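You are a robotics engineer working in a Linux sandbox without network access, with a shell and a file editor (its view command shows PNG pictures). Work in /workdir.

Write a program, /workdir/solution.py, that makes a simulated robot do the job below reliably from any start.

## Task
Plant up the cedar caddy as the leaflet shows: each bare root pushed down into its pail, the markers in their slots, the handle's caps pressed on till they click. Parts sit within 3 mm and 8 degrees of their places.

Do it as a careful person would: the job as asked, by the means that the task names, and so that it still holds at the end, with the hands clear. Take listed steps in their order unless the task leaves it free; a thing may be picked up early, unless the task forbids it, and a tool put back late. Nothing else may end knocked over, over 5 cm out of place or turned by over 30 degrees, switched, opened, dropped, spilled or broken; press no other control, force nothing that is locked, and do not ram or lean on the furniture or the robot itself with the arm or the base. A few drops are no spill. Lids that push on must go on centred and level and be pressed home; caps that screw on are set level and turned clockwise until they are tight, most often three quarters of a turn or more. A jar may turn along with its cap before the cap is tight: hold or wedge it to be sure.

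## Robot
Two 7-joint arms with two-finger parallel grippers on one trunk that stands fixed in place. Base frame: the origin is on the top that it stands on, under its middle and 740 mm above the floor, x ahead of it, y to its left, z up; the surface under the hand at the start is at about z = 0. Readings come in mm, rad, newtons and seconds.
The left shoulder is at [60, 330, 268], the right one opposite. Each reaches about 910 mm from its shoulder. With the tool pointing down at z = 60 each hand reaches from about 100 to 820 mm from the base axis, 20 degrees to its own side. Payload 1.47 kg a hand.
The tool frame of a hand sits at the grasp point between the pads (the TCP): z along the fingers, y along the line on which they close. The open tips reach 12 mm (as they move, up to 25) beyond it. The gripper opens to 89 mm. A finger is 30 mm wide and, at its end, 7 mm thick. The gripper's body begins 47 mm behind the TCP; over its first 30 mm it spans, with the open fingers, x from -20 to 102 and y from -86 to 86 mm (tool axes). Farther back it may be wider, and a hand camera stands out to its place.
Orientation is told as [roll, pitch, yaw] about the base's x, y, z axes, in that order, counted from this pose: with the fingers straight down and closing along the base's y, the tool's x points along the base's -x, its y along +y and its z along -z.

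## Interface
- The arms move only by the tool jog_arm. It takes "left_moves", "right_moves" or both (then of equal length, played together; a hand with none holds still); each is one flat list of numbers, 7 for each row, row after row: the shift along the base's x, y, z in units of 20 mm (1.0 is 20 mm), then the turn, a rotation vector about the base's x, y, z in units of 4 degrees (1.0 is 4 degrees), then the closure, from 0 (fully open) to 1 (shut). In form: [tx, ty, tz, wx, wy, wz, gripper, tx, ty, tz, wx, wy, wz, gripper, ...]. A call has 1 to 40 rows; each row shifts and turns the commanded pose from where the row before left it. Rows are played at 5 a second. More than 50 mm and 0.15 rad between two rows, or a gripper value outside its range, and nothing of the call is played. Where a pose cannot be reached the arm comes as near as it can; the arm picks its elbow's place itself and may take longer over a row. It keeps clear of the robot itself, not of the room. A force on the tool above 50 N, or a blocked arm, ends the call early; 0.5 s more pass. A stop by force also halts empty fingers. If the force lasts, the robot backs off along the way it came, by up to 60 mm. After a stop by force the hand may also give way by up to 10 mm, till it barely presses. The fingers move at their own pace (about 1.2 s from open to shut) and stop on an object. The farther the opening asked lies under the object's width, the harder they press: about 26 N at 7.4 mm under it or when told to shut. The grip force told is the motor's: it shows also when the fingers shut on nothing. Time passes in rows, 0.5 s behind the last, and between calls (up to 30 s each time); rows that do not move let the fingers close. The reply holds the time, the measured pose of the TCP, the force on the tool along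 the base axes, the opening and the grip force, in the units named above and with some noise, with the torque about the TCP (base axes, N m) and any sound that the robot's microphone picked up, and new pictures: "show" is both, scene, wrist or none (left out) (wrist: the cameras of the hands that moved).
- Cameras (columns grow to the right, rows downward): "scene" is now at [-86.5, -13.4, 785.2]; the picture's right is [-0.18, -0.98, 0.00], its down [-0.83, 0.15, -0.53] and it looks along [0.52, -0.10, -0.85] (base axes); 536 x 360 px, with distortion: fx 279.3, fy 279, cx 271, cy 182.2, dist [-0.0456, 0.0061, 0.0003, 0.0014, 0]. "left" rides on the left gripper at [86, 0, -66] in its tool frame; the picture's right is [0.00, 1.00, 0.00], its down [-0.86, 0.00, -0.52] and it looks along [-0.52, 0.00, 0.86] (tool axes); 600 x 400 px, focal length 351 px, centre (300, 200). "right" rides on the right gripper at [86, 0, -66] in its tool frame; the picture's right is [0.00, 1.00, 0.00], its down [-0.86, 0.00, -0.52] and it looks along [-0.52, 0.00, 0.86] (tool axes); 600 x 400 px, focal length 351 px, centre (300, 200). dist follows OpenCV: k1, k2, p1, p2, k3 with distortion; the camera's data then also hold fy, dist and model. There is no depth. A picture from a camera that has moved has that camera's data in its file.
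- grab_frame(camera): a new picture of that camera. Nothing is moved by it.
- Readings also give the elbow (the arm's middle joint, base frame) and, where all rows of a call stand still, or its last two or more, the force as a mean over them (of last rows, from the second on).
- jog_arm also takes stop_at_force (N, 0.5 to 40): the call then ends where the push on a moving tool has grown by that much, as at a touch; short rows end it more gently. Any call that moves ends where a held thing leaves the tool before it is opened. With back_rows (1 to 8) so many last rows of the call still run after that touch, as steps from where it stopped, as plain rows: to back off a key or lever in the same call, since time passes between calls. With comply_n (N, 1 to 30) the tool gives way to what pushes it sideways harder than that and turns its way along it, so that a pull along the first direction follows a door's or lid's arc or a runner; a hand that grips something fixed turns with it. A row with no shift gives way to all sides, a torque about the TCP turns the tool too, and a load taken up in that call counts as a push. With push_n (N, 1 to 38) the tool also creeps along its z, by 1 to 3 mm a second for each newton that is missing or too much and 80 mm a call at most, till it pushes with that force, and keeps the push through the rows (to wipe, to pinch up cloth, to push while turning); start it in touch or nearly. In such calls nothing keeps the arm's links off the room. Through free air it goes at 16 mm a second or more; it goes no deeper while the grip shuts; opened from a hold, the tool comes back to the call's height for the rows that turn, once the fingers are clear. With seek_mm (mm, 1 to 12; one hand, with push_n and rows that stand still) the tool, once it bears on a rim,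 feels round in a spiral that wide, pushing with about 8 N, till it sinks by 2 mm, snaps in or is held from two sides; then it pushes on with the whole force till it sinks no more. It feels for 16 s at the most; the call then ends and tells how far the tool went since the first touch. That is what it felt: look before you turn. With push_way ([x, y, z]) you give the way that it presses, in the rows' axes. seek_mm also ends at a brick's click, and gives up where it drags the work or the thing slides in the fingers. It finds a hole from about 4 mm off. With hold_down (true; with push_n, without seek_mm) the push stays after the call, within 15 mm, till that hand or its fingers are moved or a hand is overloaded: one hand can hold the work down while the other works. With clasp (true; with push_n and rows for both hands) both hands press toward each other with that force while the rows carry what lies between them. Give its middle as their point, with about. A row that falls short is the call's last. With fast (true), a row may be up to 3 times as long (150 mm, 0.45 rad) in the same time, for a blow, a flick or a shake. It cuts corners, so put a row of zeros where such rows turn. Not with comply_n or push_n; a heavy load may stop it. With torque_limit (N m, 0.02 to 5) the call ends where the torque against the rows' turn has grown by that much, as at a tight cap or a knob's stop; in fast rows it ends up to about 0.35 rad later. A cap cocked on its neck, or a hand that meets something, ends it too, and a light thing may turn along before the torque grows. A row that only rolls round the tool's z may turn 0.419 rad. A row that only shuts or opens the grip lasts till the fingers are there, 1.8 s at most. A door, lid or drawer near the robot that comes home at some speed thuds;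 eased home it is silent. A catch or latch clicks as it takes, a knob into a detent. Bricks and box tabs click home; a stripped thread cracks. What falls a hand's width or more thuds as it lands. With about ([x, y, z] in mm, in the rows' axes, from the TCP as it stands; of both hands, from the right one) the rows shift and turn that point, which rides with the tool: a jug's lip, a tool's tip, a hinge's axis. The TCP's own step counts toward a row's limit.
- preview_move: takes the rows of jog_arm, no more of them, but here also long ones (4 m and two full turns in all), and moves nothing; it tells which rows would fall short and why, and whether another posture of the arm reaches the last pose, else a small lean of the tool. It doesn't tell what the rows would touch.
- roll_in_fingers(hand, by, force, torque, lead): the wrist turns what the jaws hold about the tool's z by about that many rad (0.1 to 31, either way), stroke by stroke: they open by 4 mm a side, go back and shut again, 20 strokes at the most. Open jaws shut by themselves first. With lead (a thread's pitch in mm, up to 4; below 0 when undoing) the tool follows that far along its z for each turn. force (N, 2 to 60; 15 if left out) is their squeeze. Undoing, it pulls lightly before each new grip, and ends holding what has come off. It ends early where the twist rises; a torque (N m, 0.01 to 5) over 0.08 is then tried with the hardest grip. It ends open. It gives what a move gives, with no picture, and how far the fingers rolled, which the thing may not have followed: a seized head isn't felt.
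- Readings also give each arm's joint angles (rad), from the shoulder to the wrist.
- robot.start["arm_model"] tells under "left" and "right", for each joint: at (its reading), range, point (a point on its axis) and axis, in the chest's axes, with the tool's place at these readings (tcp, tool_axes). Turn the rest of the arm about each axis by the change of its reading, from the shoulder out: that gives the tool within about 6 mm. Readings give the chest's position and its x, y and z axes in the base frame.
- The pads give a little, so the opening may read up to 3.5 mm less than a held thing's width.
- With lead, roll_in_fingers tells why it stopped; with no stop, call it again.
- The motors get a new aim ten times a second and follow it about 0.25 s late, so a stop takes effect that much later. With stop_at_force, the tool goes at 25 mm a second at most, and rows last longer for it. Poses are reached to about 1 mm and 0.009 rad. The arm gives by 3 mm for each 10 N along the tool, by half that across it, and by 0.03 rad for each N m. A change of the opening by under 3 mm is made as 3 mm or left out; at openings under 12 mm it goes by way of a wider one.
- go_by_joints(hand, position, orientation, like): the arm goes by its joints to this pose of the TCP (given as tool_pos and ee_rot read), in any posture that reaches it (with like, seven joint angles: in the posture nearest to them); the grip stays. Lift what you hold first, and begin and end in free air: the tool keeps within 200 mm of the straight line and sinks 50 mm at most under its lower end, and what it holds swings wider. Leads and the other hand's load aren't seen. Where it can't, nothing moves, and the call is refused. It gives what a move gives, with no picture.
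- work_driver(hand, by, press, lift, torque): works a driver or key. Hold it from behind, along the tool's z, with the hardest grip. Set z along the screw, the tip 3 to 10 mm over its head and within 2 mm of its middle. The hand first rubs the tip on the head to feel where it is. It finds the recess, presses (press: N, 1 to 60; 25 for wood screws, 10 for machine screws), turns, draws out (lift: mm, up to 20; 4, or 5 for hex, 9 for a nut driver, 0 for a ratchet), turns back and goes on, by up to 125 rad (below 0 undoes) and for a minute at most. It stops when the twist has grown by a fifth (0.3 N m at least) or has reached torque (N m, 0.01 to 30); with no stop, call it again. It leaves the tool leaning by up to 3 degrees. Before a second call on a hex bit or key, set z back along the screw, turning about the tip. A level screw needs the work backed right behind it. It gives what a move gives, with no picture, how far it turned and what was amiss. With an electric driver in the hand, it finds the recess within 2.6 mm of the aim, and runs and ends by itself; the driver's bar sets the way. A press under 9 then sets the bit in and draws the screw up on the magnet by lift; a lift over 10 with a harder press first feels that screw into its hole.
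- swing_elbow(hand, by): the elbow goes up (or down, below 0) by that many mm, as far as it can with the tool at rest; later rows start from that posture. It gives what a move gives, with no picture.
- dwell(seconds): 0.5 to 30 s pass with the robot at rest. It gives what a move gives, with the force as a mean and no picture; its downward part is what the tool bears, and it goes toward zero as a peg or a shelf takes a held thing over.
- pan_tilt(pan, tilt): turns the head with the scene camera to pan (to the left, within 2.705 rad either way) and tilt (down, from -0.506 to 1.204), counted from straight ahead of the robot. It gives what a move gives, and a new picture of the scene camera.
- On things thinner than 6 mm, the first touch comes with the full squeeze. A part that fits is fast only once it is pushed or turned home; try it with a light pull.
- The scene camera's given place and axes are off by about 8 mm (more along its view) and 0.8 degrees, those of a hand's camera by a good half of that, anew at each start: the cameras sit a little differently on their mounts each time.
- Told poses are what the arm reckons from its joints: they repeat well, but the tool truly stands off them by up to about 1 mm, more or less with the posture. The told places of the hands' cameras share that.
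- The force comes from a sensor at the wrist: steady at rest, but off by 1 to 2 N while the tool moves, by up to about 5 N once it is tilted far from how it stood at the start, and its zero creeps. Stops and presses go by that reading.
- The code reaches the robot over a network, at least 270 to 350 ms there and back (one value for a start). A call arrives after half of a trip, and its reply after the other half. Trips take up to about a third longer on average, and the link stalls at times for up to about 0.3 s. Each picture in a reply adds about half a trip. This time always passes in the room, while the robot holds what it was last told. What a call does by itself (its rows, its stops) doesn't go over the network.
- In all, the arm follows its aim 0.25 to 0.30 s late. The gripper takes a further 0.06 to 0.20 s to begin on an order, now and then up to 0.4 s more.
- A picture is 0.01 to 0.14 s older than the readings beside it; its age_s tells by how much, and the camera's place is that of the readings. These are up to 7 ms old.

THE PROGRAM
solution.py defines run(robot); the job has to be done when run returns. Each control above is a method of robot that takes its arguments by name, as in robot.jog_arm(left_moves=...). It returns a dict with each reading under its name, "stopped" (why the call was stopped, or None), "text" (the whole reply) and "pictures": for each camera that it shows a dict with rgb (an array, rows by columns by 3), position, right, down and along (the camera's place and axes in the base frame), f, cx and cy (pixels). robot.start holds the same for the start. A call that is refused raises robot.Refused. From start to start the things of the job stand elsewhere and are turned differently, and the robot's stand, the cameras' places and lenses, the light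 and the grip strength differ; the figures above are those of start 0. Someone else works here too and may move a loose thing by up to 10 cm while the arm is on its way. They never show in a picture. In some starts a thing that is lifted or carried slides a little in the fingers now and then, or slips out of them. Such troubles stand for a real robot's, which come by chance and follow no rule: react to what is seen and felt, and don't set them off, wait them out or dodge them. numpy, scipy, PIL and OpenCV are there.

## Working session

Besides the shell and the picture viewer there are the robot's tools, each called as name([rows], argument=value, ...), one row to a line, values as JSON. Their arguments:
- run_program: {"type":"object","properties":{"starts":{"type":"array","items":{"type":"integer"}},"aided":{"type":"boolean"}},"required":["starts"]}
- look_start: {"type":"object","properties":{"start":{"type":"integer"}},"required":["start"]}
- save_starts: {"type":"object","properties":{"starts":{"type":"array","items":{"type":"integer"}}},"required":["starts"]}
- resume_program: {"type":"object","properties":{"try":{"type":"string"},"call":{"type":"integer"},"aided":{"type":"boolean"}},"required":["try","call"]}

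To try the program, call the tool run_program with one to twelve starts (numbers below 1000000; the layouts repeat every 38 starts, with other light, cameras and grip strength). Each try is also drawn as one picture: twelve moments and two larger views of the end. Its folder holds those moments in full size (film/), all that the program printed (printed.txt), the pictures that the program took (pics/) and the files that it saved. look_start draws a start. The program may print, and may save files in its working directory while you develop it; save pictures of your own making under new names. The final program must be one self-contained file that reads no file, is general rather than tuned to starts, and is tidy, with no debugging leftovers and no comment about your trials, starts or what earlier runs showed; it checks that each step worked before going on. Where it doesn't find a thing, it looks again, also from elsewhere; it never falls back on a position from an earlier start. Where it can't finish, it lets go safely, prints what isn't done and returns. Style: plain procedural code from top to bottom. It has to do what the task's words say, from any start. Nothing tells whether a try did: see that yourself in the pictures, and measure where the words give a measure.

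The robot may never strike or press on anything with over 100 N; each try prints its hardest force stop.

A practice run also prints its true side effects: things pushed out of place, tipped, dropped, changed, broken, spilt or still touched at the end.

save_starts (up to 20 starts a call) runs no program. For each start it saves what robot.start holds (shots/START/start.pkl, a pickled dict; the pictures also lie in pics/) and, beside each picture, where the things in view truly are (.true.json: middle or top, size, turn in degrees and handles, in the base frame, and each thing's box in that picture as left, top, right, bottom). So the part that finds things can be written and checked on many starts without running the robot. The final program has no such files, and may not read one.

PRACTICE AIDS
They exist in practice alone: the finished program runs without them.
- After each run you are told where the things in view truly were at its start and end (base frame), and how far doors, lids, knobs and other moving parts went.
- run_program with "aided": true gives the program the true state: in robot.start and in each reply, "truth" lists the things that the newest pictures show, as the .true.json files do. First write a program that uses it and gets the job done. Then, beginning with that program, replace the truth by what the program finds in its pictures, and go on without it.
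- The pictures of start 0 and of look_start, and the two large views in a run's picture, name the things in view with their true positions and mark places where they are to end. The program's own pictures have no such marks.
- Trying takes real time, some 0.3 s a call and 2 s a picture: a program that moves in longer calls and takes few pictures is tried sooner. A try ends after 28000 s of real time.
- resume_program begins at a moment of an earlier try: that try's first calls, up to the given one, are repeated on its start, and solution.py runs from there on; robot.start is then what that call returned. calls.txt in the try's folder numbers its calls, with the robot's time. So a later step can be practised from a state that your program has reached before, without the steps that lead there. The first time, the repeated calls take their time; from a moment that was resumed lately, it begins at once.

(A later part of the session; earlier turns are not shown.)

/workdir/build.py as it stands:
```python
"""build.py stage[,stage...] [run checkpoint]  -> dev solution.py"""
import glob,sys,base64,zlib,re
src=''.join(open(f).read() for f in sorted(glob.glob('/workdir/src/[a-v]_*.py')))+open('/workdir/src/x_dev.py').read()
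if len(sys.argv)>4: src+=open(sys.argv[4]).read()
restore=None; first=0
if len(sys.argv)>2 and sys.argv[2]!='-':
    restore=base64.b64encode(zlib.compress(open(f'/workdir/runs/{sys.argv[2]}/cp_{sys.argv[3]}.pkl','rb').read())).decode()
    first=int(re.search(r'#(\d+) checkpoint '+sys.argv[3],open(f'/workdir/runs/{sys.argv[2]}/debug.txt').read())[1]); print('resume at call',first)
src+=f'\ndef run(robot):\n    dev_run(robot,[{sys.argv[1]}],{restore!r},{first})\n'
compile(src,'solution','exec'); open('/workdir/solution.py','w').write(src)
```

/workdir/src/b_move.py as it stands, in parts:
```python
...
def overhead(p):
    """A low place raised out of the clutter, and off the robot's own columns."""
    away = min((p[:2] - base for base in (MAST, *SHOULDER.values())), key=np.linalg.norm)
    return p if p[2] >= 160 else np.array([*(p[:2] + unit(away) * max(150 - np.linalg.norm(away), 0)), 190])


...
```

```bash
cd /workdir; cat final.py; sed -n 150,270p src/e_fit.py; cat src/d_find.py
```

```text
"""final.py -> solution.py without dev code"""
import glob,re
src=''.join(open(f).read() for f in sorted(glob.glob('/workdir/src/[a-v]_*.py')))
out=[]; L=src.split('\n'); i=0
while i<len(L):
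    if L[i].lstrip().startswith('DEBUG('):
        d=0
        while True:
            d+=L[i].count('(')-L[i].count(')'); i+=1
            if d==0: break
        continue
    out.append(L[i]); i+=1
src='\n'.join(out); assert 'DEBUG' not in src and 'tell(' not in src
compile(src,'solution','exec'); open('/workdir/solution.py','w').write(src); print(len(out),'lines')
    fits = [fit_shape(pics, CAP, place, axis, 1, 6) for place, axis, _ in rough[:4]] + [fit_shape(pics, CAP, middle, UP, 1.5, 0.01)]
    middle, axis, clear = max(fits, key=lambda fit: fit[2] + 0.03 * (fit[1][2] > 0.9999))
    return {"kind": "cap", "colour": "cap", "at": middle, "axis": axis, "clear": clear} if clear > 0.55 else None


def upright_axes(axis, across):
    """Axes with z along a part's axis and y as near as may be to a line across it."""
    x = unit(np.cross(across, axis))
    return np.array([x, np.cross(axis, x), axis]).T


def fit_marker(pics, at):
    """The middle of the head, the marker's axes, and its colour beside the print."""
    at, axes, clear = fit_pose(pics, MARKER, at, upright_axes(UP, caddy_axes()[:, 0]), 2, 2)
    face = at + np.array([(x, 0, z) for x in (-17, -13, 13, 17) for z in (0, 3, 6, 9)]) @ axes.T
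    seen = np.median(np.concatenate([sample(tints(pic), project(pic, face)) for pic in pics]), 0)
    colour = min(MARKER_TINTS, key=lambda name: np.linalg.norm(seen - MARKER_TINTS[name]))
    DEBUG("left", " marker fit", caddy_local(at), axes[:, 2], clear, seen)
    return {"kind": "marker", "colour": colour, "at": at, "axis": axes[:, 2], "axes": axes, "clear": clear} if clear > 0.6 else None


def repainted(pic, white):
    """The same view with only a pale shape on a dark ground."""
    plain = {name: pic[name] for name in ("hand", "free", "at", "axes", "f", "middle")}
    return dict(plain, rgb=np.repeat(100 + 100 * white[..., None], 3, 2).astype(np.float32))


def fit_fallen_marker(pics, at, colour):
    """The same for a marker that is out of the rack: first by the patch of its paint, then by its edges."""
    areas = sorted([0, 0] + [blob["area"] for _, blob in nearest_blobs(pics, colour + " paint", at, 350)[0]])
    seen, middle = nearest_blobs(pics, colour + " paint", at, max(0.7 * areas[-2], 350))
    if middle is None:
        return None
    shapes, pics = [repainted(pic, blob["mask"]) for pic, blob in seen], [pic for pic, _ in seen]
    starts = [upright_axes(direction(azimuth, tilt), UP) for azimuth in range(0, 360, 20) for tilt in (90, 60, 115, 25)]
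    starts += [upright_axes(UP, direction(azimuth, 90)) for azimuth in range(0, 180, 20)]
    rough = sorted((fit_pose(shapes, MARKER, middle + 9 * axes[:, 2], axes, 2, np.array([8, 6, 20]), 5, 80) for axes in starts), key=lambda fit: -fit[2])
    fits = [fit_pose(shapes, MARKER, at, axes, 1.5, np.array([5, 4, 12])) for at, axes, _ in rough[:5]]
    at, axes, clear = max((fit_pose(pics, MARKER, at, axes, 1, 3) for at, axes, _ in sorted(fits, key=lambda fit: -fit[2])[:3]), key=lambda fit: fit[2])
    axes = upright_axes(axes[:, 2], axes[:, 1] * np.sign(axes[2, 1]))
    DEBUG("left", " fallen marker", at, axes[:, 2], axes[:, 1], [fit[2] for fit in fits], clear)
    return {"kind": "marker", "colour": colour, "at": at, "axis": axes[:, 2], "axes": axes, "clear": clear} if clear > 0.55 else None


def masked(pic, colour):
    if colour not in pic:
        pic[colour] = cv2.GaussianBlur(coloured(pic, colour), (0, 0), 1.0)
    return pic[colour]


def rosette_match(pic, colour, middle, axes, middles, turned, spread):
    """Rates poses of a rosette: root and collar by their edges, the collar by its colour, the crown as a flat bowl."""
    def share(name, points):
        return sample(masked(pic, name), project(pic, middles[:, None] + points @ turned.transpose(0, 2, 1))).mean(1)

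    on_edges, length = match(pic, ROOT, middle - CROWN * axes[:, 2], axes, middles - CROWN * turned[:, :, 2], turned, spread)
    hidden = share(colour, np.linspace(2 - CROWN, 16 - CROWN, 6)[:, None] * UP)
    inside = share(colour, np.concatenate([ring(14, count=12), ring(7, count=6) - 7 * UP, ring(5, count=4) + 4 * UP]))
    outside = share(colour, np.concatenate([ring(15, count=10) - 13 * UP, ring(14, count=10) + 11 * UP]))
    return on_edges / length * (1 - hidden) + 0.25 * share("collar", (22 - CROWN) * UP + ring(3.5, count=8)) + inside - outside


def fit_root(pics, colour, middle, axis, spread_mm, penalty, rounds=12, count=200):
    """The middle of the crown and the axis from root to crown; penalty(middles, axes) keeps them within reason."""
    axes = swing(UP, axis)

    def score(mean, tries, turn):
        turned, now = tilted(axes, tries[:, 3:]), tilted(axes, mean[3:])
        values = [rosette_match(pic, colour, mean[:3], now, tries[:, :3], turned, turn < 3) for pic in pics]
        return np.mean(values, 0) - penalty(tries[:, :3], turned[:, :, 2])

    best, value = climb(score, [*middle, 0, 0, 0], [spread_mm] * 3 + [8, 8, 0], rounds, count)
    return best[:3], tilted(axes, best[3:])[:, 2], value


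def fit_rosette(pics, at, colour):
    """The middle of the crown, the axis from the root to there, and points of the crown at its widest."""
    seen, centre = nearest_blobs(pics, colour, at, 200)
    if centre is None or not 0 < centre[2] < 115:
        return None
    pics = [pic for pic, _ in seen]

    def anyhow(middles, axes):
        return (np.linalg.norm(middles - centre - 1.5 * axes, axis=1) / 9) ** 2 + ((middles - CROWN * axes)[:, 2].clip(None, 0) / 6) ** 2

    def lying(middles, axes):
        tips = middles - CROWN * axes
        under = np.array([ground((tips + far * axes) * (1, 1, 0) + centre[2] * UP) for far in (0, 9)])
        return anyhow(middles, axes) + ((tips[:, 2] - np.clip(tips[:, 2], under[0] + 1.5, under.max(0) + 4.5)) / 6) ** 2

    def best_fit(axes, penalty):
        rough = sorted((fit_root(pics, colour, centre + 1.5 * axis, axis, 1.2, penalty, 4, 80) for axis in axes), key=lambda fit: -fit[2])
        return max((fit_root(pics, colour, *fit[:2], 1.2, penalty) for fit in rough[:3]), key=lambda fit: fit[2])

    in_stand = np.linalg.norm(on_caddy(STAND_HOLES) + 17 * UP - centre, axis=1).min() < 6
    in_pail = np.linalg.norm((on_caddy([(PAIL_X, y, 86) for y in PLACES_Y]) - centre) * (1, 1, 0.5), axis=1).min() < 8
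    middle, axis, clear, height = centre, UP, 1.0, centre[2] - ground(centre)
    if abs(height - CROWN) > 6 or over_deck(centre):
        best = best_fit([direction(azimuth, 69) for azimuth in range(0, 360, 20)], lying)
        if best[2] < 1.1 and -6 < height < 10:
            best = centre + (8.5 - height) * UP, -UP, 1.0
        elif best[2] < 1.1 and not in_stand:
            free = best_fit([direction(azimuth, tilt) for azimuth in range(0, 360, 30) for tilt in (45, 85, 125)], anyhow)
            best = free if free[2] > 1.15 else (*best[:2], 0.0) if over_deck(centre) else best
        DEBUG("right", " lying?", best, in_stand, in_pail)
        if not (in_stand or in_pail) or best[2] > 1.2:
            middle, axis, clear = best
    tip = middle - CROWN * axis
    disc = np.concatenate([plane_grid(tip + h * axis, 27, 0.5, swing(UP, axis)).reshape(-1, 3) for h in (CROWN - 1, CROWN + 1, CROWN + 3)])
    disc = disc[np.linalg.norm(np.cross(disc - tip, axis), axis=1) < (27 if axis[2] > 0.9 else 23)]
    shares = [sample(blob["mask"].astype(np.float32), project(pic, disc[None]))[0] for pic, blob in seen]
    leaves = disc[(np.min if axis[2] > -0.9 else np.max)(shares, 0) > 0.5]
    if clear < 0.85 or len(leaves) < 500:
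        return None
    if axis[2] < -0.9:
        middle = np.array([*leaves.mean(0)[:2], middle[2]])
    return {"kind": "rosette", "colour": colour, "at": middle, "axis": axis, "clear": clear, "leaves": leaves}


# ---------------------------------------------------------------- finding the loose parts

# Hue (degrees, from and to) and least strength of a colour, measured against the grey of the board.
HUES = {"pale": (-122, -84, 0.24), "blue": (148, 195, 0.12), "red": (-24, 9, 0.42), "pink": (9, 55, 0.17),
        "cap": (-172, -122, 0.13), "soil": (-37, -10, 0.15), "collar": (-105, -62, 0.3),
        "green paint": (-140, -95, 0.17), "yellow paint": (-90, -66, 0.5), "blue paint": (105, 150, 0.22)}
MARKER_TINTS = {"green": (-0.13, -0.27), "yellow": (0.2, -0.75), "white": (0.05, 0.0), "blue": (-0.4, 0.32)}
PAIL_TINTS = {"green": (-0.12, -0.26), "yellow": (0.19, -0.68), "white": (0.05, 0.0), "blue": (-0.25, 0.28)}


def tint(rgb):
    return np.log((rgb[..., [0, 2]] + 4) / (rgb[..., [1]] + 4))


def learn_grey(hand, pics):
    points = on_caddy([[x, y, MAT_Z] for x in (-85, -75, 75, 85, 140) for y in range(-140, 100, 8)])
    seen = [sample(pic["rgb"], project(pic, points))[visible(pic, points)] for pic in pics]
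    state["grey"][hand] = np.median(tint(np.concatenate(seen)), 0)


def tints(pic):
    if "tint" not in pic:
        pic["tint"] = (tint(cv2.GaussianBlur(pic["rgb"], (0, 0), 0.8)) - state["grey"][pic["hand"]]).astype(np.float32)
    return pic["tint"]


def coloured(pic, name):
    a, b = tints(pic).transpose(2, 0, 1)
    if name == "white paint":
        light, grey = pic["rgb"].mean(2), (np.hypot(a, b) < 0.13) & (pic["free"] > 0)
        return (grey & (light > 1.4 * np.percentile(light[grey], 45) if grey.any() else False)).astype(np.float32)
    start, end, least = HUES[name]
    usable = (pic["free"] > 0) & (pic["rgb"][..., :2].min(2) < 240)
    return (((np.degrees(np.arctan2(b, a)) - start) % 360 < end - start) & (np.hypot(a, b) > least) & usable).astype(np.float32)


def in_work_area(point):
    """On the table near the board, but no print on the leaflet; on the caddy only in a thorough search."""
    x, y, _ = caddy_local(point)
    return point[0] > -10 and x < (176 if abs(y) < 215 else 300) and abs(y) < 600 and (state["thorough"] or not over_deck(point, 6))


def behind_others(pic, point, loose=True):
    """Whether the line of sight to a point passes through a pail, a marker or the other hand."""
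    known = state["things"] * loose + state["placed"]
    others = [(thing["at"] - 16 * UP, 33) for thing in known if thing["kind"] == "pail"]
    others += [(thing["at"], 23) for thing in known if thing["kind"] in ("marker", "rosette") and thing["at"][2] > 56]
    way, others = unit(point - pic["at"]), others * (not state["thorough"])
    return any(np.linalg.norm(np.cross(middle - pic["at"], way)) < radius for middle, radius in others + [(pic["other"], 110)])


def blobs(pic, name, z):
    """Patches of one colour: place at that height, area in square mm, pixel, and whether it is seen whole."""
    mask = cv2.morphologyEx(coloured(pic, name), cv2.MORPH_OPEN, np.ones((3, 3)))
    labels, count = ndimage.label(ndimage.binary_fill_holes(cv2.morphologyEx(mask, cv2.MORPH_CLOSE, np.ones((3, 3)))))
    inner = cv2.erode(pic["free"], np.ones((5, 5)), borderValue=0)
    at, axes, f = camera(pic)
    found = []
    for label in np.flatnonzero(np.bincount(labels.ravel())[1:] > 30) + 1:
        rows, columns = np.nonzero(labels == label)
        pixel = np.array([columns.mean(), rows.mean()])
        point = at_height(pic, pixel, z)
        depth = (point - at) @ axes[:, 2]
        area = len(rows) * (depth / f) ** 2 * depth / np.linalg.norm(point - at)
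        found.append({"at": point, "area": area, "pixel": pixel, "whole": inner[rows, columns].all(), "mask": labels == label})
    return found


def ring(radius, axes=np.eye(3), count=48):
    angles = np.arange(count) * 2 * np.pi / count
    return radius * (np.cos(angles)[:, None] * axes[:, 0] + np.sin(angles)[:, None] * axes[:, 1])


def dark_spots(pic, z, radius, least):
    """Small round holes anywhere in the picture, as places at that height with their clearness."""
    grid = plane_grid(at_height(pic, pic["middle"], z), 400, 1.0)
    pixels = project(pic, grid)
    flow = outflow(sample(pic["rgb"], pixels).mean(2), 1.0, 0.8, 0.05) * visible(pic, grid)
    score = cv2.filter2D(flow, -1, stencil((radius,), 1.0))
    peaks = (score > least) & (score == ndimage.maximum_filter(score, 9))
    return [(point, value) for point, value in zip(grid[peaks], score[peaks]) if in_work_area(point)]


def painted(pic, kind, z, least, most):
    """Patches in the colours of the pails or markers that are still wanted."""
    return [(colour, blob["at"]) for colour in still_wanted(kind, PAILS) for blob in blobs(pic, colour + " paint", z)
            if least < blob["area"] < most and in_work_area(blob["at"])
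            and min(np.linalg.norm(blob["at"][:2] - shoulder) for shoulder in SHOULDER.values()) > 90]


def still_wanted(kind, colours):
    return [colour for colour in colours if not any(thing["kind"] == kind and thing["colour"] == colour for thing in state["placed"])]


def sight_pails(pic):
    """A standing pail shows a hole in a small round of soil, a lying one only its paint."""
    soil, found = coloured(pic, "soil"), [(at, 0.3) for _, at in painted(pic, "pail", 32.0, 1400, 3800)]
    for hole, clear in dark_spots(pic, 48.0, 4.5, 0.35):
        centre, inner, outer = [project(pic, hole + np.concatenate([ring(radius, count=16) for radius in radii]))
                                for radii in ((1.5,), (9, 13, 17), (27, 32, 38))]
        share, earth = sample(soil, inner).mean(), sample(pic["rgb"], inner).mean(0)
        apart = np.percentile(np.linalg.norm(np.log((sample(pic["rgb"], outer) + 4) / (earth + 4)), axis=1), 25)
        if share > 0.5 and sample(pic["rgb"], centre).mean() < 0.75 * earth.mean() and apart > 0.3:
            found.append((hole, clear * share))
    return [{"kind": "pail", "colour": None, "at": at, "weight": weight} for at, weight in found]


def sight_rosettes(pic):
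    return [{"kind": "rosette", "colour": colour, "at": blob["at"], "weight": min(blob["area"] / 600, 1.0)}
            for colour in ("pale", "blue", "red", "pink") for blob in blobs(pic, colour, 35.0)
            if 200 < blob["area"] < 1900 and in_work_area(blob["at"]) and not behind_others(pic, blob["at"])]


def sight_caps(pic):
    return [{"kind": "cap", "colour": "cap", "at": blob["at"], "weight": min(blob["area"] / 350, 1.0)}
            for blob in blobs(pic, "cap", 15.0)
            if 130 < blob["area"] < 750 and in_work_area(blob["at"]) and not behind_others(pic, blob["at"])]


def sight_markers(pic):
    """The places in the rack, and markers that lie or stand about."""
    places = [(None, at) for at in on_caddy(RACK_PLACES) if visible(pic, at).all()]
    strays = [(colour, at) for z in (14.0, 60.0) for colour, at in painted(pic, "marker", z, 500, 1900) if not behind_others(pic, at, False)]
    return [{"kind": "marker", "colour": colour, "at": at, "weight": 0.6} for colour, at in places + strays]


def gather(pics, sight):
    """Merges what several pictures show into one list, the surest first."""
    groups = []
    for pic in pics:
        for seen in sight(pic):
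            slant = np.linalg.norm(unit(seen["at"] - pic["at"])[:2])
            seen.update(weight=seen["weight"] * (1.2 - slant), thorough=state["thorough"])
            near = [group for group in groups if group[0]["colour"] == seen["colour"]
                    and np.linalg.norm(group[0]["at"] - seen["at"]) < (20 if seen["kind"] == "cap" else 42)]
            if near:
                near[0].append(seen)
            else:
                groups.append([seen])
    merged = [dict(group[0], weight=sum(seen["weight"] for seen in group), axis=UP,
                   at=np.average([seen["at"] for seen in group], 0, [seen["weight"] ** 2 for seen in group])) for group in groups]
    return sorted(merged, key=lambda thing: -thing["weight"])


def sight_bar(pics):
    """Two holes 300 mm apart with a pale batten between them; a thorough search also looks higher up, and for one end alone."""
    def paired_up(holes):
        for i, (a, clear_a, pic_a) in enumerate(holes):
            for b, clear_b, pic_b in holes[:i]:
                strip = abs(np.linalg.norm(a - b) - 300) < 22 and min(batten(pic_a, a, b), batten(pic_b, b, a))
                if strip > 0.25:
                    yield min(clear_a, clear_b, strip) + 0.2 * (clear_a + clear_b), a, b

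    def spots(z):
        return [(point, clear, pic) for pic in pics for point, clear in dark_spots(pic, z, 4.5, 0.75)]

    holes = spots(22.0)
    found = list(paired_up(holes))
    if not found and state["thorough"]:
        holes = [spot for level in map(spots, np.arange(12.0, 180, 17)) for spot in level
                 if sum(np.linalg.norm(spot[0] - point) < 3.5 for point, _, _ in level) > 1]
        found = list(paired_up(holes))
        ends = [] if found else [(hole, hole + way, pic) for hole, _, pic in holes for way in ring(300.0, count=90)]
        found += [(strip, a, b) for strip, a, b in ((batten(pic, a, b), a, b) for a, b, pic in ends) if strip > 0.55]
    if not found:
        return None
    score, a, b = max(found, key=lambda pair: pair[0])
    return {"kind": "bar", "colour": "bar", "at": (a + b) / 2, "axis": UP, "ends": np.array([a, b]), "weight": score, "thorough": state["thorough"]}


def batten(pic, hole, toward):
    """How clearly a pale strip as wide as the bar runs from a hole toward a point."""
    way = unit(toward - hole)
    side = np.cross(UP, way)
    points = hole + np.arange(10, 130, 3.0)[:, None, None] * way + np.arange(-25, 25.1, 1.0)[:, None] * side
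    seen = visible(pic, points).all(1)
    if seen.sum() < 8:
        return 0.0
    pixels = project(pic, points[seen])
    a, b = sample(tints(pic), pixels)[:, 21:30].mean(1).T
    wooden = np.mean((b < -0.01) & (a > -0.08) & (a < 0.3))
    light = np.log(sample(pic["rgb"], pixels).mean(2) + 4)
    steps = np.tanh((light[:, 3:] - light[:, :-3]) / 0.15).mean(0)
    return wooden * min(steps[2:18].max(), -steps[-18:-2].min()) * np.exp(-light[:, 21:30].std(1).mean() / 0.15)
```

```bash
cd /workdir; python build.py look_round,seat_pails,plant_rosettes,set_markers,fit_handle,press_caps
```

```text
(no output)
```

run_program(starts=[67,71,72,74,38,39,40,41,42,43,44,45], aided=true)

```text
start 67: the program ran to its end; ended at 409 s after 192 calls; force stops 0; side effects: pc plant0 is still touched; picture: runs/052_start67/film.png
truly, at the start (base frame, mm): small green pail middle [380.0, 271.0, 33.0], turned 72.0 degrees; green marker middle [475.0, 185.0, 40.0], turned -90.0 degrees; small yellow pail middle [300.0, 130.0, 33.0], turned -90.0 degrees; yellow marker middle [475.0, 45.0, 40.0], turned -90.0 degrees; small white pail middle [390.0, 130.0, 33.0], turned -90.0 degrees; white marker middle [475.0, 255.0, 40.0], turned -90.0 degrees; small blue pail middle [540.0, 221.0, 31.0], turned 112.0 degrees; blue marker middle [475.0, 115.0, 40.0], turned -90.0 degrees; handle bar middle [147.0, -146.0, 19.0], turned -22.0 degrees; bare-root pale rosette middle [333.0, -315.0, 38.0], turned 118.0 degrees; bare-root blue rosette middle [495.0, -283.0, 31.0], turned 18.0 degrees; bare-root red rosette middle [404.0, -485.0, 14.0], turned 13.0 degrees; bare-root pink rosette middle [509.0, -400.0, 31.0], turned 135.0 degrees; wooden cap middle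 [201.0, -378.0, 19.0], turned 167.0 degrees; wooden cap middle [141.0, -367.0, 11.0], turned 172.0 degrees; cedar caddy middle [365.0, -90.0, 84.0], turned -90.0 degrees
truly, at the end (base frame, mm): small green pail middle [375.0, 12.0, 41.0], turned 165.0 degrees; green marker middle [475.0, 185.0, 40.0], turned -90.0 degrees; small yellow pail middle [374.0, -56.0, 41.0], turned -81.0 degrees; yellow marker middle [475.0, 45.0, 40.0], turned -90.0 degrees; small white pail middle [376.0, -123.0, 41.0], turned 158.0 degrees; white marker middle [475.0, 255.0, 40.0], turned -90.0 degrees; small blue pail middle [375.0, -192.0, 41.0], turned 53.0 degrees; blue marker middle [475.0, 115.0, 40.0], turned -90.0 degrees; handle bar middle [147.0, -146.0, 19.0], turned -22.0 degrees; bare-root pale rosette middle [331.0, -357.0, 299.0], turned 172.0 degrees; bare-root blue rosette middle [495.0, -283.0, 31.0], turned 18.0 degrees; bare-root red rosette middle [404.0, -485.0, 14.0], turned 13.0 degrees; bare-root pink rosette middle [509.0, -400.0, 31.0], turned 135.0 degrees; wooden cap middle [201.0, -378.0, 19.0], turned 167.0 degrees; wooden cap middle [141.0, -367.0, 11.0], turned 172.0 degrees; cedar caddy middle [365.0, -90.0, 84.0], turned -90.0 degrees
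Traceback (most recent call last):
  File "solution.py", line 2411, in dev_run
    st(); checkpoint(st.__name__); done.append(st.__name__)
    ~~^^
  File "solution.py", line 1895, in plant_rosettes
    grip, place = measured, first_reachable(hand, planting_poses(hand, measured, colour))
                                                  ~~~~~~~~~~~~~~^^^^^^^^^^^^^^^^^^^^^^^^
  File "solution.py", line 1745, in planting_poses
    return tool_poses(hand, grip, hole + (CROWN - 10) * UP, UP, obstacles(hole, without), way=UP)
  File "solution.py", line 1049, in tool_poses
    options = [option for R in turned for option in rated(hand, grip, at - R @ grip["point"], R, columns, way)]
                                                    ~~~~~^^^^^^^^^^^^^^^^^^^^^^^^^^^^^^^^^^^^^^^^^^^^^^^^^^^^^
  File "solution.py", line 1025, in rated
    points, room = p + grip_points(grip) @ R.T, np.inf
                       ~~~~~~~~~~~^^^^^^
  File "solution.py", line 965, in grip_points
    shut = hand_points(grip["shut"])
TypeError: unhashable type: 'numpy.ndarray'
GIVEUP unhashable type: 'numpy.ndarray'
done ['seat_pails'] 192 calls 55 pics 543 s

start 71: the program ran to its end; ended at 471 s after 221 calls; force stops 0; side effects: pc plant0 is still touched; picture: runs/052_start71/film.png
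truly, at the start (base frame, mm): small green pail middle [411.0, 165.0, 33.0], turned 67.0 degrees; green marker middle [475.0, 85.0, 40.0], turned -90.0 degrees; small yellow pail middle [466.0, -235.0, 33.0], turned -78.0 degrees; yellow marker middle [475.0, -55.0, 40.0], turned -90.0 degrees; small white pail middle [390.0, 30.0, 33.0], turned -90.0 degrees; white marker middle [475.0, 155.0, 40.0], turned -90.0 degrees; small blue pail middle [311.0, 184.0, 33.0], turned -120.0 degrees; blue marker middle [475.0, 15.0, 40.0], turned -90.0 degrees; handle bar middle [196.0, -62.0, 15.0], turned -74.0 degrees; bare-root pale rosette middle [342.0, -587.0, 31.0], turned -109.0 degrees; bare-root blue rosette middle [331.0, -498.0, 38.0], turned -90.0 degrees; bare-root red rosette middle [477.0, -519.0, 17.0], turned 119.0 degrees; bare-root pink rosette middle [429.0, -583.0, 31.0], turned 72.0 degrees; wooden cap middle [205.0, -302.0, 19.0], turned -135.0 degrees; wooden cap middle [147.0, -365.0, 11.0], turned -73.0 degrees; caddy leaflet middle [636.0, -190.0, 134.0], turned -90.0 degrees
truly, at the end (base frame, mm): small green pail middle [375.0, -88.0, 41.0], turned 178.0 degrees; green marker middle [475.0, 85.0, 40.0], turned -90.0 degrees; small yellow pail middle [376.0, -157.0, 41.0], turned -56.0 degrees; yellow marker middle [475.0, -55.0, 40.0], turned -90.0 degrees; small white pail middle [376.0, -223.0, 41.0], turned 160.0 degrees; white marker middle [475.0, 155.0, 40.0], turned -90.0 degrees; small blue pail middle [376.0, -293.0, 41.0], turned -170.0 degrees; blue marker middle [475.0, 15.0, 40.0], turned -90.0 degrees; handle bar middle [196.0, -62.0, 15.0], turned -75.0 degrees; bare-root pale rosette middle [331.0, -404.0, 300.0], turned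 -9.0 degrees; bare-root blue rosette middle [331.0, -498.0, 38.0], turned -90.0 degrees; bare-root red rosette middle [477.0, -519.0, 17.0], turned 119.0 degrees; bare-root pink rosette middle [429.0, -583.0, 31.0], turned 72.0 degrees; wooden cap middle [205.0, -302.0, 19.0], turned -135.0 degrees; wooden cap middle [147.0, -365.0, 11.0], turned -73.0 degrees; cedar caddy middle [365.0, -190.0, 84.0], turned -90.0 degrees
Traceback (most recent call last):
  File "solution.py", line 2411, in dev_run
    st(); checkpoint(st.__name__); done.append(st.__name__)
    ~~^^
  File "solution.py", line 1895, in plant_rosettes
    grip, place = measured, first_reachable(hand, planting_poses(hand, measured, colour))
                                                  ~~~~~~~~~~~~~~^^^^^^^^^^^^^^^^^^^^^^^^
  File "solution.py", line 1745, in planting_poses
    return tool_poses(hand, grip, hole + (CROWN - 10) * UP, UP, obstacles(hole, without), way=UP)
  File "solution.py", line 1049, in tool_poses
    options = [option for R in turned for option in rated(hand, grip, at - R @ grip["point"], R, columns, way)]
                                                    ~~~~~^^^^^^^^^^^^^^^^^^^^^^^^^^^^^^^^^^^^^^^^^^^^^^^^^^^^^
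  File "solution.py", line 1025, in rated
    points, room = p + grip_points(grip) @ R.T, np.inf
                       ~~~~~~~~~~~^^^^^^
  File "solution.py", line 965, in grip_points
    shut = hand_points(grip["shut"])
TypeError: unhashable type: 'numpy.ndarray'
GIVEUP unhashable type: 'numpy.ndarray'
done ['seat_pails'] 221 calls 61 pics 615 s

start 72: the program ran to its end; ended at 601 s after 264 calls; force stops 0; side effects: pc plant0 is still touched; picture: runs/052_start72/film.png
truly, at the start (base frame, mm): small green pail middle [547.0, 189.0, 29.0], turned -68.0 degrees; green marker middle [475.0, 135.0, 40.0], turned -90.0 degrees; small yellow pail middle [300.0, 80.0, 33.0], turned -90.0 degrees; yellow marker middle [475.0, -5.0, 40.0], turned -90.0 degrees; small white pail middle [390.0, 80.0, 33.0], turned -90.0 degrees; white marker middle [475.0, 205.0, 40.0], turned -90.0 degrees; small blue pail middle [364.0, 229.0, 33.0], turned 61.0 degrees; blue marker middle [475.0, 65.0, 40.0], turned -90.0 degrees; handle bar middle [157.0, -193.0, 7.0], turned -82.0 degrees; bare-root pale rosette middle [431.0, -532.0, 31.0], turned 36.0 degrees; bare-root blue rosette middle [492.0, -403.0, 31.0], turned 104.0 degrees; bare-root red rosette middle [418.0, -452.0, 39.0], turned -90.0 degrees; bare-root pink rosette middle [331.0, -366.0, 38.0], turned -90.0 degrees; wooden cap middle [261.0, -431.0, 19.0], turned -149.0 degrees; wooden cap middle [253.0, -213.0, 19.0], turned -80.0 degrees; cedar caddy middle [365.0, -140.0, 84.0], turned -90.0 degrees
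truly, at the end (base frame, mm): small green pail middle [374.0, -37.0, 41.0], turned -8.0 degrees; green marker middle [475.0, 135.0, 40.0], turned -90.0 degrees; small yellow pail middle [374.0, -106.0, 41.0], turned -80.0 degrees; yellow marker middle [475.0, -5.0, 40.0], turned -90.0 degrees; small white pail middle [376.0, -174.0, 41.0], turned 159.0 degrees; white marker middle [475.0, 205.0, 40.0], turned -90.0 degrees; small blue pail middle [375.0, -242.0, 41.0], turned 2.0 degrees; blue marker middle [475.0, 65.0, 40.0], turned -90.0 degrees; handle bar middle [157.0, -193.0, 7.0], turned -82.0 degrees; bare-root pale rosette middle [329.0, -397.0, 302.0], turned 172.0 degrees; bare-root blue rosette middle [492.0, -403.0, 31.0], turned 104.0 degrees; bare-root red rosette middle [419.0, -452.0, 39.0], turned -90.0 degrees; bare-root pink rosette middle [331.0, -366.0, 38.0], turned -90.0 degrees; wooden cap middle [261.0, -431.0, 19.0], turned -149.0 degrees; wooden cap middle [253.0, -213.0, 19.0], turned -80.0 degrees; cedar caddy middle [365.0, -140.0, 84.0], turned -90.0 degrees
Traceback (most recent call last):
  File "solution.py", line 2411, in dev_run
    st(); checkpoint(st.__name__); done.append(st.__name__)
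    ~~^^
  File "solution.py", line 1895, in plant_rosettes
    grip, place = measured, first_reachable(hand, planting_poses(hand, measured, colour))
                                                  ~~~~~~~~~~~~~~^^^^^^^^^^^^^^^^^^^^^^^^
  File "solution.py", line 1745, in planting_poses
    return tool_poses(hand, grip, hole + (CROWN - 10) * UP, UP, obstacles(hole, without), way=UP)
  File "solution.py", line 1049, in tool_poses
    options = [option for R in turned for option in rated(hand, grip, at - R @ grip["point"], R, columns, way)]
                                                    ~~~~~^^^^^^^^^^^^^^^^^^^^^^^^^^^^^^^^^^^^^^^^^^^^^^^^^^^^^
  File "solution.py", line 1025, in rated
    points, room = p + grip_points(grip) @ R.T, np.inf
                       ~~~~~~~~~~~^^^^^^
  File "solution.py", line 965, in grip_points
    shut = hand_points(grip["shut"])
TypeError: unhashable type: 'numpy.ndarray'
GIVEUP unhashable type: 'numpy.ndarray'
done ['seat_pails'] 264 calls 82 pics 731 s

start 74: the program ran to its end; ended at 442 s after 207 calls; force stops 0; side effects: pc plant0 is still touched; picture: runs/052_start74/film.png
truly, at the start (base frame, mm): small green pail middle [524.0, 238.0, 33.0], turned 109.0 degrees; green marker middle [475.0, 185.0, 40.0], turned -90.0 degrees; small yellow pail middle [300.0, 130.0, 33.0], turned -90.0 degrees; yellow marker middle [475.0, 45.0, 40.0], turned -90.0 degrees; small white pail middle [405.0, 130.0, 33.0], turned 165.0 degrees; white marker middle [475.0, 255.0, 40.0], turned -90.0 degrees; small blue pail middle [369.0, 303.0, 33.0], turned 153.0 degrees; blue marker middle [475.0, 115.0, 40.0], turned -90.0 degrees; handle bar middle [166.0, -140.0, 11.0], turned 101.0 degrees; bare-root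 pale rosette middle [418.0, -314.0, 38.0], turned -90.0 degrees; bare-root blue rosette middle [481.0, -341.0, 31.0], turned 14.0 degrees; bare-root red rosette middle [383.0, -489.0, 13.0], turned 107.0 degrees; bare-root pink rosette middle [486.0, -470.0, 31.0], turned -167.0 degrees; wooden cap middle [276.0, -455.0, 19.0], turned -3.0 degrees; wooden cap middle [217.0, -438.0, 19.0], turned 31.0 degrees; cedar caddy middle [365.0, -90.0, 84.0], turned -90.0 degrees
truly, at the end (base frame, mm): small green pail middle [376.0, 12.0, 41.0], turned -162.0 degrees; green marker middle [475.0, 185.0, 40.0], turned -90.0 degrees; small yellow pail middle [375.0, -57.0, 41.0], turned -109.0 degrees; yellow marker middle [475.0, 45.0, 40.0], turned -90.0 degrees; small white pail middle [375.0, -125.0, 41.0], turned 175.0 degrees; white marker middle [475.0, 255.0, 40.0], turned -90.0 degrees; small blue pail middle [374.0, -192.0, 41.0], turned 74.0 degrees; blue marker middle [475.0, 115.0, 40.0], turned -90.0 degrees; handle bar middle [166.0, -140.0, 11.0], turned 101.0 degrees; bare-root pale rosette middle [330.0, -364.0, 299.0], turned -10.0 degrees; bare-root blue rosette middle [481.0, -341.0, 31.0], turned 14.0 degrees; bare-root red rosette middle [383.0, -489.0, 13.0], turned 107.0 degrees; bare-root pink rosette middle [486.0, -470.0, 31.0], turned -167.0 degrees; wooden cap middle [276.0, -455.0, 19.0], turned -3.0 degrees; wooden cap middle [217.0, -438.0, 19.0], turned 31.0 degrees; cedar caddy middle [365.0, -90.0, 84.0], turned -90.0 degrees
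Traceback (most recent call last):
  File "solution.py", line 2411, in dev_run
    st(); checkpoint(st.__name__); done.append(st.__name__)
    ~~^^
  File "solution.py", line 1895, in plant_rosettes
    grip, place = measured, first_reachable(hand, planting_poses(hand, measured, colour))
                                                  ~~~~~~~~~~~~~~^^^^^^^^^^^^^^^^^^^^^^^^
  File "solution.py", line 1745, in planting_poses
    return tool_poses(hand, grip, hole + (CROWN - 10) * UP, UP, obstacles(hole, without), way=UP)
  File "solution.py", line 1049, in tool_poses
    options = [option for R in turned for option in rated(hand, grip, at - R @ grip["point"], R, columns, way)]
                                                    ~~~~~^^^^^^^^^^^^^^^^^^^^^^^^^^^^^^^^^^^^^^^^^^^^^^^^^^^^^
  File "solution.py", line 1025, in rated
    points, room = p + grip_points(grip) @ R.T, np.inf
                       ~~~~~~~~~~~^^^^^^
  File "solution.py", line 965, in grip_points
    shut = hand_points(grip["shut"])
TypeError: unhashable type: 'numpy.ndarray'
GIVEUP unhashable type: 'numpy.ndarray'
done ['seat_pails'] 207 calls 62 pics 602 s

start 38: the program ran to its end; ended at 1024 s after 502 calls; force stops 0; side effects: none; picture: runs/052_start38/film.png
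truly, at the start (base frame, mm): small green pail middle [427.0, 229.0, 33.0], turned -164.0 degrees; green marker middle [475.0, 185.0, 40.0], turned -90.0 degrees; small yellow pail middle [300.0, 130.0, 33.0], turned -90.0 degrees; yellow marker middle [475.0, 45.0, 40.0], turned -90.0 degrees; small white pail middle [378.0, 110.0, 33.0], turned -176.0 degrees; white marker middle [475.0, 255.0, 40.0], turned -90.0 degrees; small blue pail middle [325.0, 302.0, 33.0], turned -90.0 degrees; blue marker middle [475.0, 115.0, 40.0], turned -90.0 degrees; handle bar middle [250.0, -90.0, 25.0], turned -90.0 degrees; bare-root pale rosette middle [500.0, -263.0, 31.0], turned 176.0 degrees; bare-root blue rosette middle [371.0, -476.0, 31.0], turned -4.0 degrees; bare-root red rosette middle [512.0, -378.0, 17.0], turned -73.0 degrees; bare-root pink rosette middle [463.0, -475.0, 31.0], turned -54.0 degrees; wooden cap middle [259.0, -438.0, 19.0], turned 99.0 degrees; wooden cap middle [207.0, -120.0, 19.0], turned -87.0 degrees; cedar caddy middle [365.0, -90.0, 84.0], turned -90.0 degrees
truly, at the end (base frame, mm): small green pail middle [427.0, 229.0, 33.0], turned -164.0 degrees; small yellow pail middle [300.0, 130.0, 33.0], turned -90.0 degrees; yellow marker middle [475.0, 45.0, 40.0], turned -90.0 degrees; small white pail middle [375.0, -123.0, 41.0], turned -172.0 degrees; white marker middle [475.0, 255.0, 40.0], turned -90.0 degrees; small blue pail middle [325.0, 302.0, 33.0], turned -90.0 degrees; blue marker middle [475.0, 115.0, 40.0], turned -90.0 degrees; handle bar middle [250.0, -90.0, 25.0], turned -90.0 degrees; bare-root pale rosette middle [500.0, -263.0, 31.0], turned 176.0 degrees; bare-root blue rosette middle [371.0, -476.0, 31.0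], turned -4.0 degrees; bare-root red rosette middle [512.0, -378.0, 17.0], turned -73.0 degrees; bare-root pink rosette middle [463.0, -475.0, 31.0], turned -54.0 degrees; wooden cap middle [259.0, -438.0, 19.0], turned 99.0 degrees; wooden cap middle [207.0, -120.0, 19.0], turned -87.0 degrees; cedar caddy middle [365.0, -90.0, 84.0], turned -90.0 degrees; planting board middle [365.0, -90.0, 18.0], turned -90.0 degrees
GIVEUP the pails could not all be seated
done ['look_round'] 502 calls 185 pics 1114 s

start 39: the program ran to its end; ended at 547 s after 260 calls; force stops 0; side effects: pc plant0 is still touched; picture: runs/052_start39/film.png
truly, at the start (base frame, mm): small green pail middle [522.0, 306.0, 33.0], turned -168.0 degrees; green marker middle [475.0, 185.0, 40.0], turned -90.0 degrees; small yellow pail middle [303.0, 109.0, 33.0], turned 88.0 degrees; yellow marker middle [475.0, 45.0, 40.0], turned -90.0 degrees; small white pail middle [390.0, 130.0, 33.0], turned -90.0 degrees; white marker middle [475.0, 255.0, 40.0], turned -90.0 degrees; small blue pail middle [320.0, 303.0, 33.0], turned -111.0 degrees; blue marker middle [475.0, 115.0, 40.0], turned -90.0 degrees; handle bar middle [170.0, -9.0, 12.0], turned -75.0 degrees; bare-root pale rosette middle [422.0, -464.0, 31.0], turned -90.0 degrees; bare-root blue rosette middle [493.0, -387.0, 31.0], turned -49.0 degrees; bare-root red rosette middle [316.0, -527.0, 11.0], turned 103.0 degrees; bare-root pink rosette middle [331.0, -316.0, 38.0], turned -90.0 degrees; wooden cap middle [247.0, -408.0, 19.0], turned 19.0 degrees; wooden cap middle [277.0, -310.0, 19.0], turned -123.0 degrees; cedar caddy middle [365.0, -90.0, 84.0], turned -90.0 degrees
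truly, at the end (base frame, mm): small green pail middle [374.0, 13.0, 41.0], turned -87.0 degrees; green marker middle [475.0, 185.0, 40.0], turned -90.0 degrees; small yellow pail middle [375.0, -55.0, 41.0], turned 98.0 degrees; yellow marker middle [475.0, 45.0, 40.0], turned -90.0 degrees; small white pail middle [376.0, -125.0, 41.0], turned 159.0 degrees; white marker middle [475.0, 255.0, 40.0], turned -90.0 degrees; small blue pail middle [375.0, -193.0, 41.0], turned 14.0 degrees; blue marker middle [475.0, 115.0, 40.0], turned -90.0 degrees; handle bar middle [169.0, -9.0, 12.0], turned -75.0 degrees; bare-root pale rosette middle [330.0, -358.0, 300.0], turned 76.0 degrees; bare-root blue rosette middle [493.0, -387.0, 31.0], turned -49.0 degrees; bare-root red rosette middle [316.0, -527.0, 11.0], turned 103.0 degrees; bare-root pink rosette middle [331.0, -316.0, 38.0], turned -90.0 degrees; wooden cap middle [247.0, -408.0, 19.0], turned 19.0 degrees; wooden cap middle [277.0, -310.0, 19.0], turned -123.0 degrees; cedar caddy middle [365.0, -90.0, 84.0], turned -90.0 degrees
Traceback (most recent call last):
  File "solution.py", line 2411, in dev_run
    st(); checkpoint(st.__name__); done.append(st.__name__)
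    ~~^^
  File "solution.py", line 1895, in plant_rosettes
    grip, place = measured, first_reachable(hand, planting_poses(hand, measured, colour))
                                                  ~~~~~~~~~~~~~~^^^^^^^^^^^^^^^^^^^^^^^^
  File "solution.py", line 1745, in planting_poses
    return tool_poses(hand, grip, hole + (CROWN - 10) * UP, UP, obstacles(hole, without), way=UP)
  File "solution.py", line 1049, in tool_poses
    options = [option for R in turned for option in rated(hand, grip, at - R @ grip["point"], R, columns, way)]
                                                    ~~~~~^^^^^^^^^^^^^^^^^^^^^^^^^^^^^^^^^^^^^^^^^^^^^^^^^^^^^
  File "solution.py", line 1025, in rated
    points, room = p + grip_points(grip) @ R.T, np.inf
                       ~~~~~~~~~~~^^^^^^
  File "solution.py", line 965, in grip_points
    shut = hand_points(grip["shut"])
TypeError: unhashable type: 'numpy.ndarray'
GIVEUP unhashable type: 'numpy.ndarray'
done ['seat_pails'] 260 calls 72 pics 704 s

start 40: the program ran to its end; ended at 425 s after 203 calls; force stops 0; side effects: pc plant0 is still touched; picture: runs/052_start40/film.png
truly, at the start (base frame, mm): small green pail middle [319.0, 321.0, 31.0], turned -121.0 degrees; green marker middle [475.0, 185.0, 40.0], turned -90.0 degrees; small yellow pail middle [300.0, 130.0, 33.0], turned -90.0 degrees; yellow marker middle [475.0, 45.0, 40.0], turned -90.0 degrees; small white pail middle [390.0, 130.0, 33.0], turned -90.0 degrees; white marker middle [475.0, 255.0, 40.0], turned -90.0 degrees; small blue pail middle [417.0, 264.0, 33.0], turned 3.0 degrees; blue marker middle [475.0, 115.0, 40.0], turned -90.0 degrees; handle bar middle [250.0, -90.0, 25.0], turned -90.0 degrees; bare-root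 pale rosette middle [486.0, -379.0, 31.0], turned 44.0 degrees; bare-root blue rosette middle [331.0, -398.0, 38.0], turned -90.0 degrees; bare-root red rosette middle [346.0, -489.0, 13.0], turned 139.0 degrees; bare-root pink rosette middle [481.0, -459.0, 31.0], turned 7.0 degrees; wooden cap middle [178.0, -46.0, 12.0], turned 110.0 degrees; wooden cap middle [158.0, -139.0, 11.0], turned -10.0 degrees; cedar caddy middle [365.0, -90.0, 84.0], turned -90.0 degrees
truly, at the end (base frame, mm): small green pail middle [374.0, 12.0, 41.0], turned -131.0 degrees; green marker middle [475.0, 185.0, 40.0], turned -90.0 degrees; small yellow pail middle [375.0, -56.0, 41.0], turned -140.0 degrees; yellow marker middle [475.0, 45.0, 40.0], turned -90.0 degrees; small white pail middle [375.0, -124.0, 41.0], turned 159.0 degrees; white marker middle [475.0, 255.0, 40.0], turned -90.0 degrees; small blue pail middle [374.0, -192.0, 41.0], turned -68.0 degrees; blue marker middle [475.0, 115.0, 40.0], turned -90.0 degrees; handle bar middle [250.0, -90.0, 25.0], turned -90.0 degrees; bare-root pale rosette middle [334.0, -360.0, 300.0], turned 112.0 degrees; bare-root blue rosette middle [331.0, -398.0, 38.0], turned -90.0 degrees; bare-root red rosette middle [346.0, -489.0, 13.0], turned 139.0 degrees; bare-root pink rosette middle [481.0, -459.0, 31.0], turned 7.0 degrees; wooden cap middle [178.0, -46.0, 12.0], turned 110.0 degrees; wooden cap middle [158.0, -139.0, 11.0], turned -10.0 degrees; cedar caddy middle [365.0, -90.0, 84.0], turned -90.0 degrees
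Traceback (most recent call last):
  File "solution.py", line 2411, in dev_run
    st(); checkpoint(st.__name__); done.append(st.__name__)
    ~~^^
  File "solution.py", line 1895, in plant_rosettes
    grip, place = measured, first_reachable(hand, planting_poses(hand, measured, colour))
                                                  ~~~~~~~~~~~~~~^^^^^^^^^^^^^^^^^^^^^^^^
  File "solution.py", line 1745, in planting_poses
    return tool_poses(hand, grip, hole + (CROWN - 10) * UP, UP, obstacles(hole, without), way=UP)
  File "solution.py", line 1049, in tool_poses
    options = [option for R in turned for option in rated(hand, grip, at - R @ grip["point"], R, columns, way)]
                                                    ~~~~~^^^^^^^^^^^^^^^^^^^^^^^^^^^^^^^^^^^^^^^^^^^^^^^^^^^^^
  File "solution.py", line 1025, in rated
    points, room = p + grip_points(grip) @ R.T, np.inf
                       ~~~~~~~~~~~^^^^^^
  File "solution.py", line 965, in grip_points
    shut = hand_points(grip["shut"])
TypeError: unhashable type: 'numpy.ndarray'
GIVEUP unhashable type: 'numpy.ndarray'
done ['seat_pails'] 203 calls 55 pics 556 s

start 41: the program ran to its end; ended at 440 s after 201 calls; force stops 0; side effects: pc plant0 is still touched; picture: runs/052_start41/film.png
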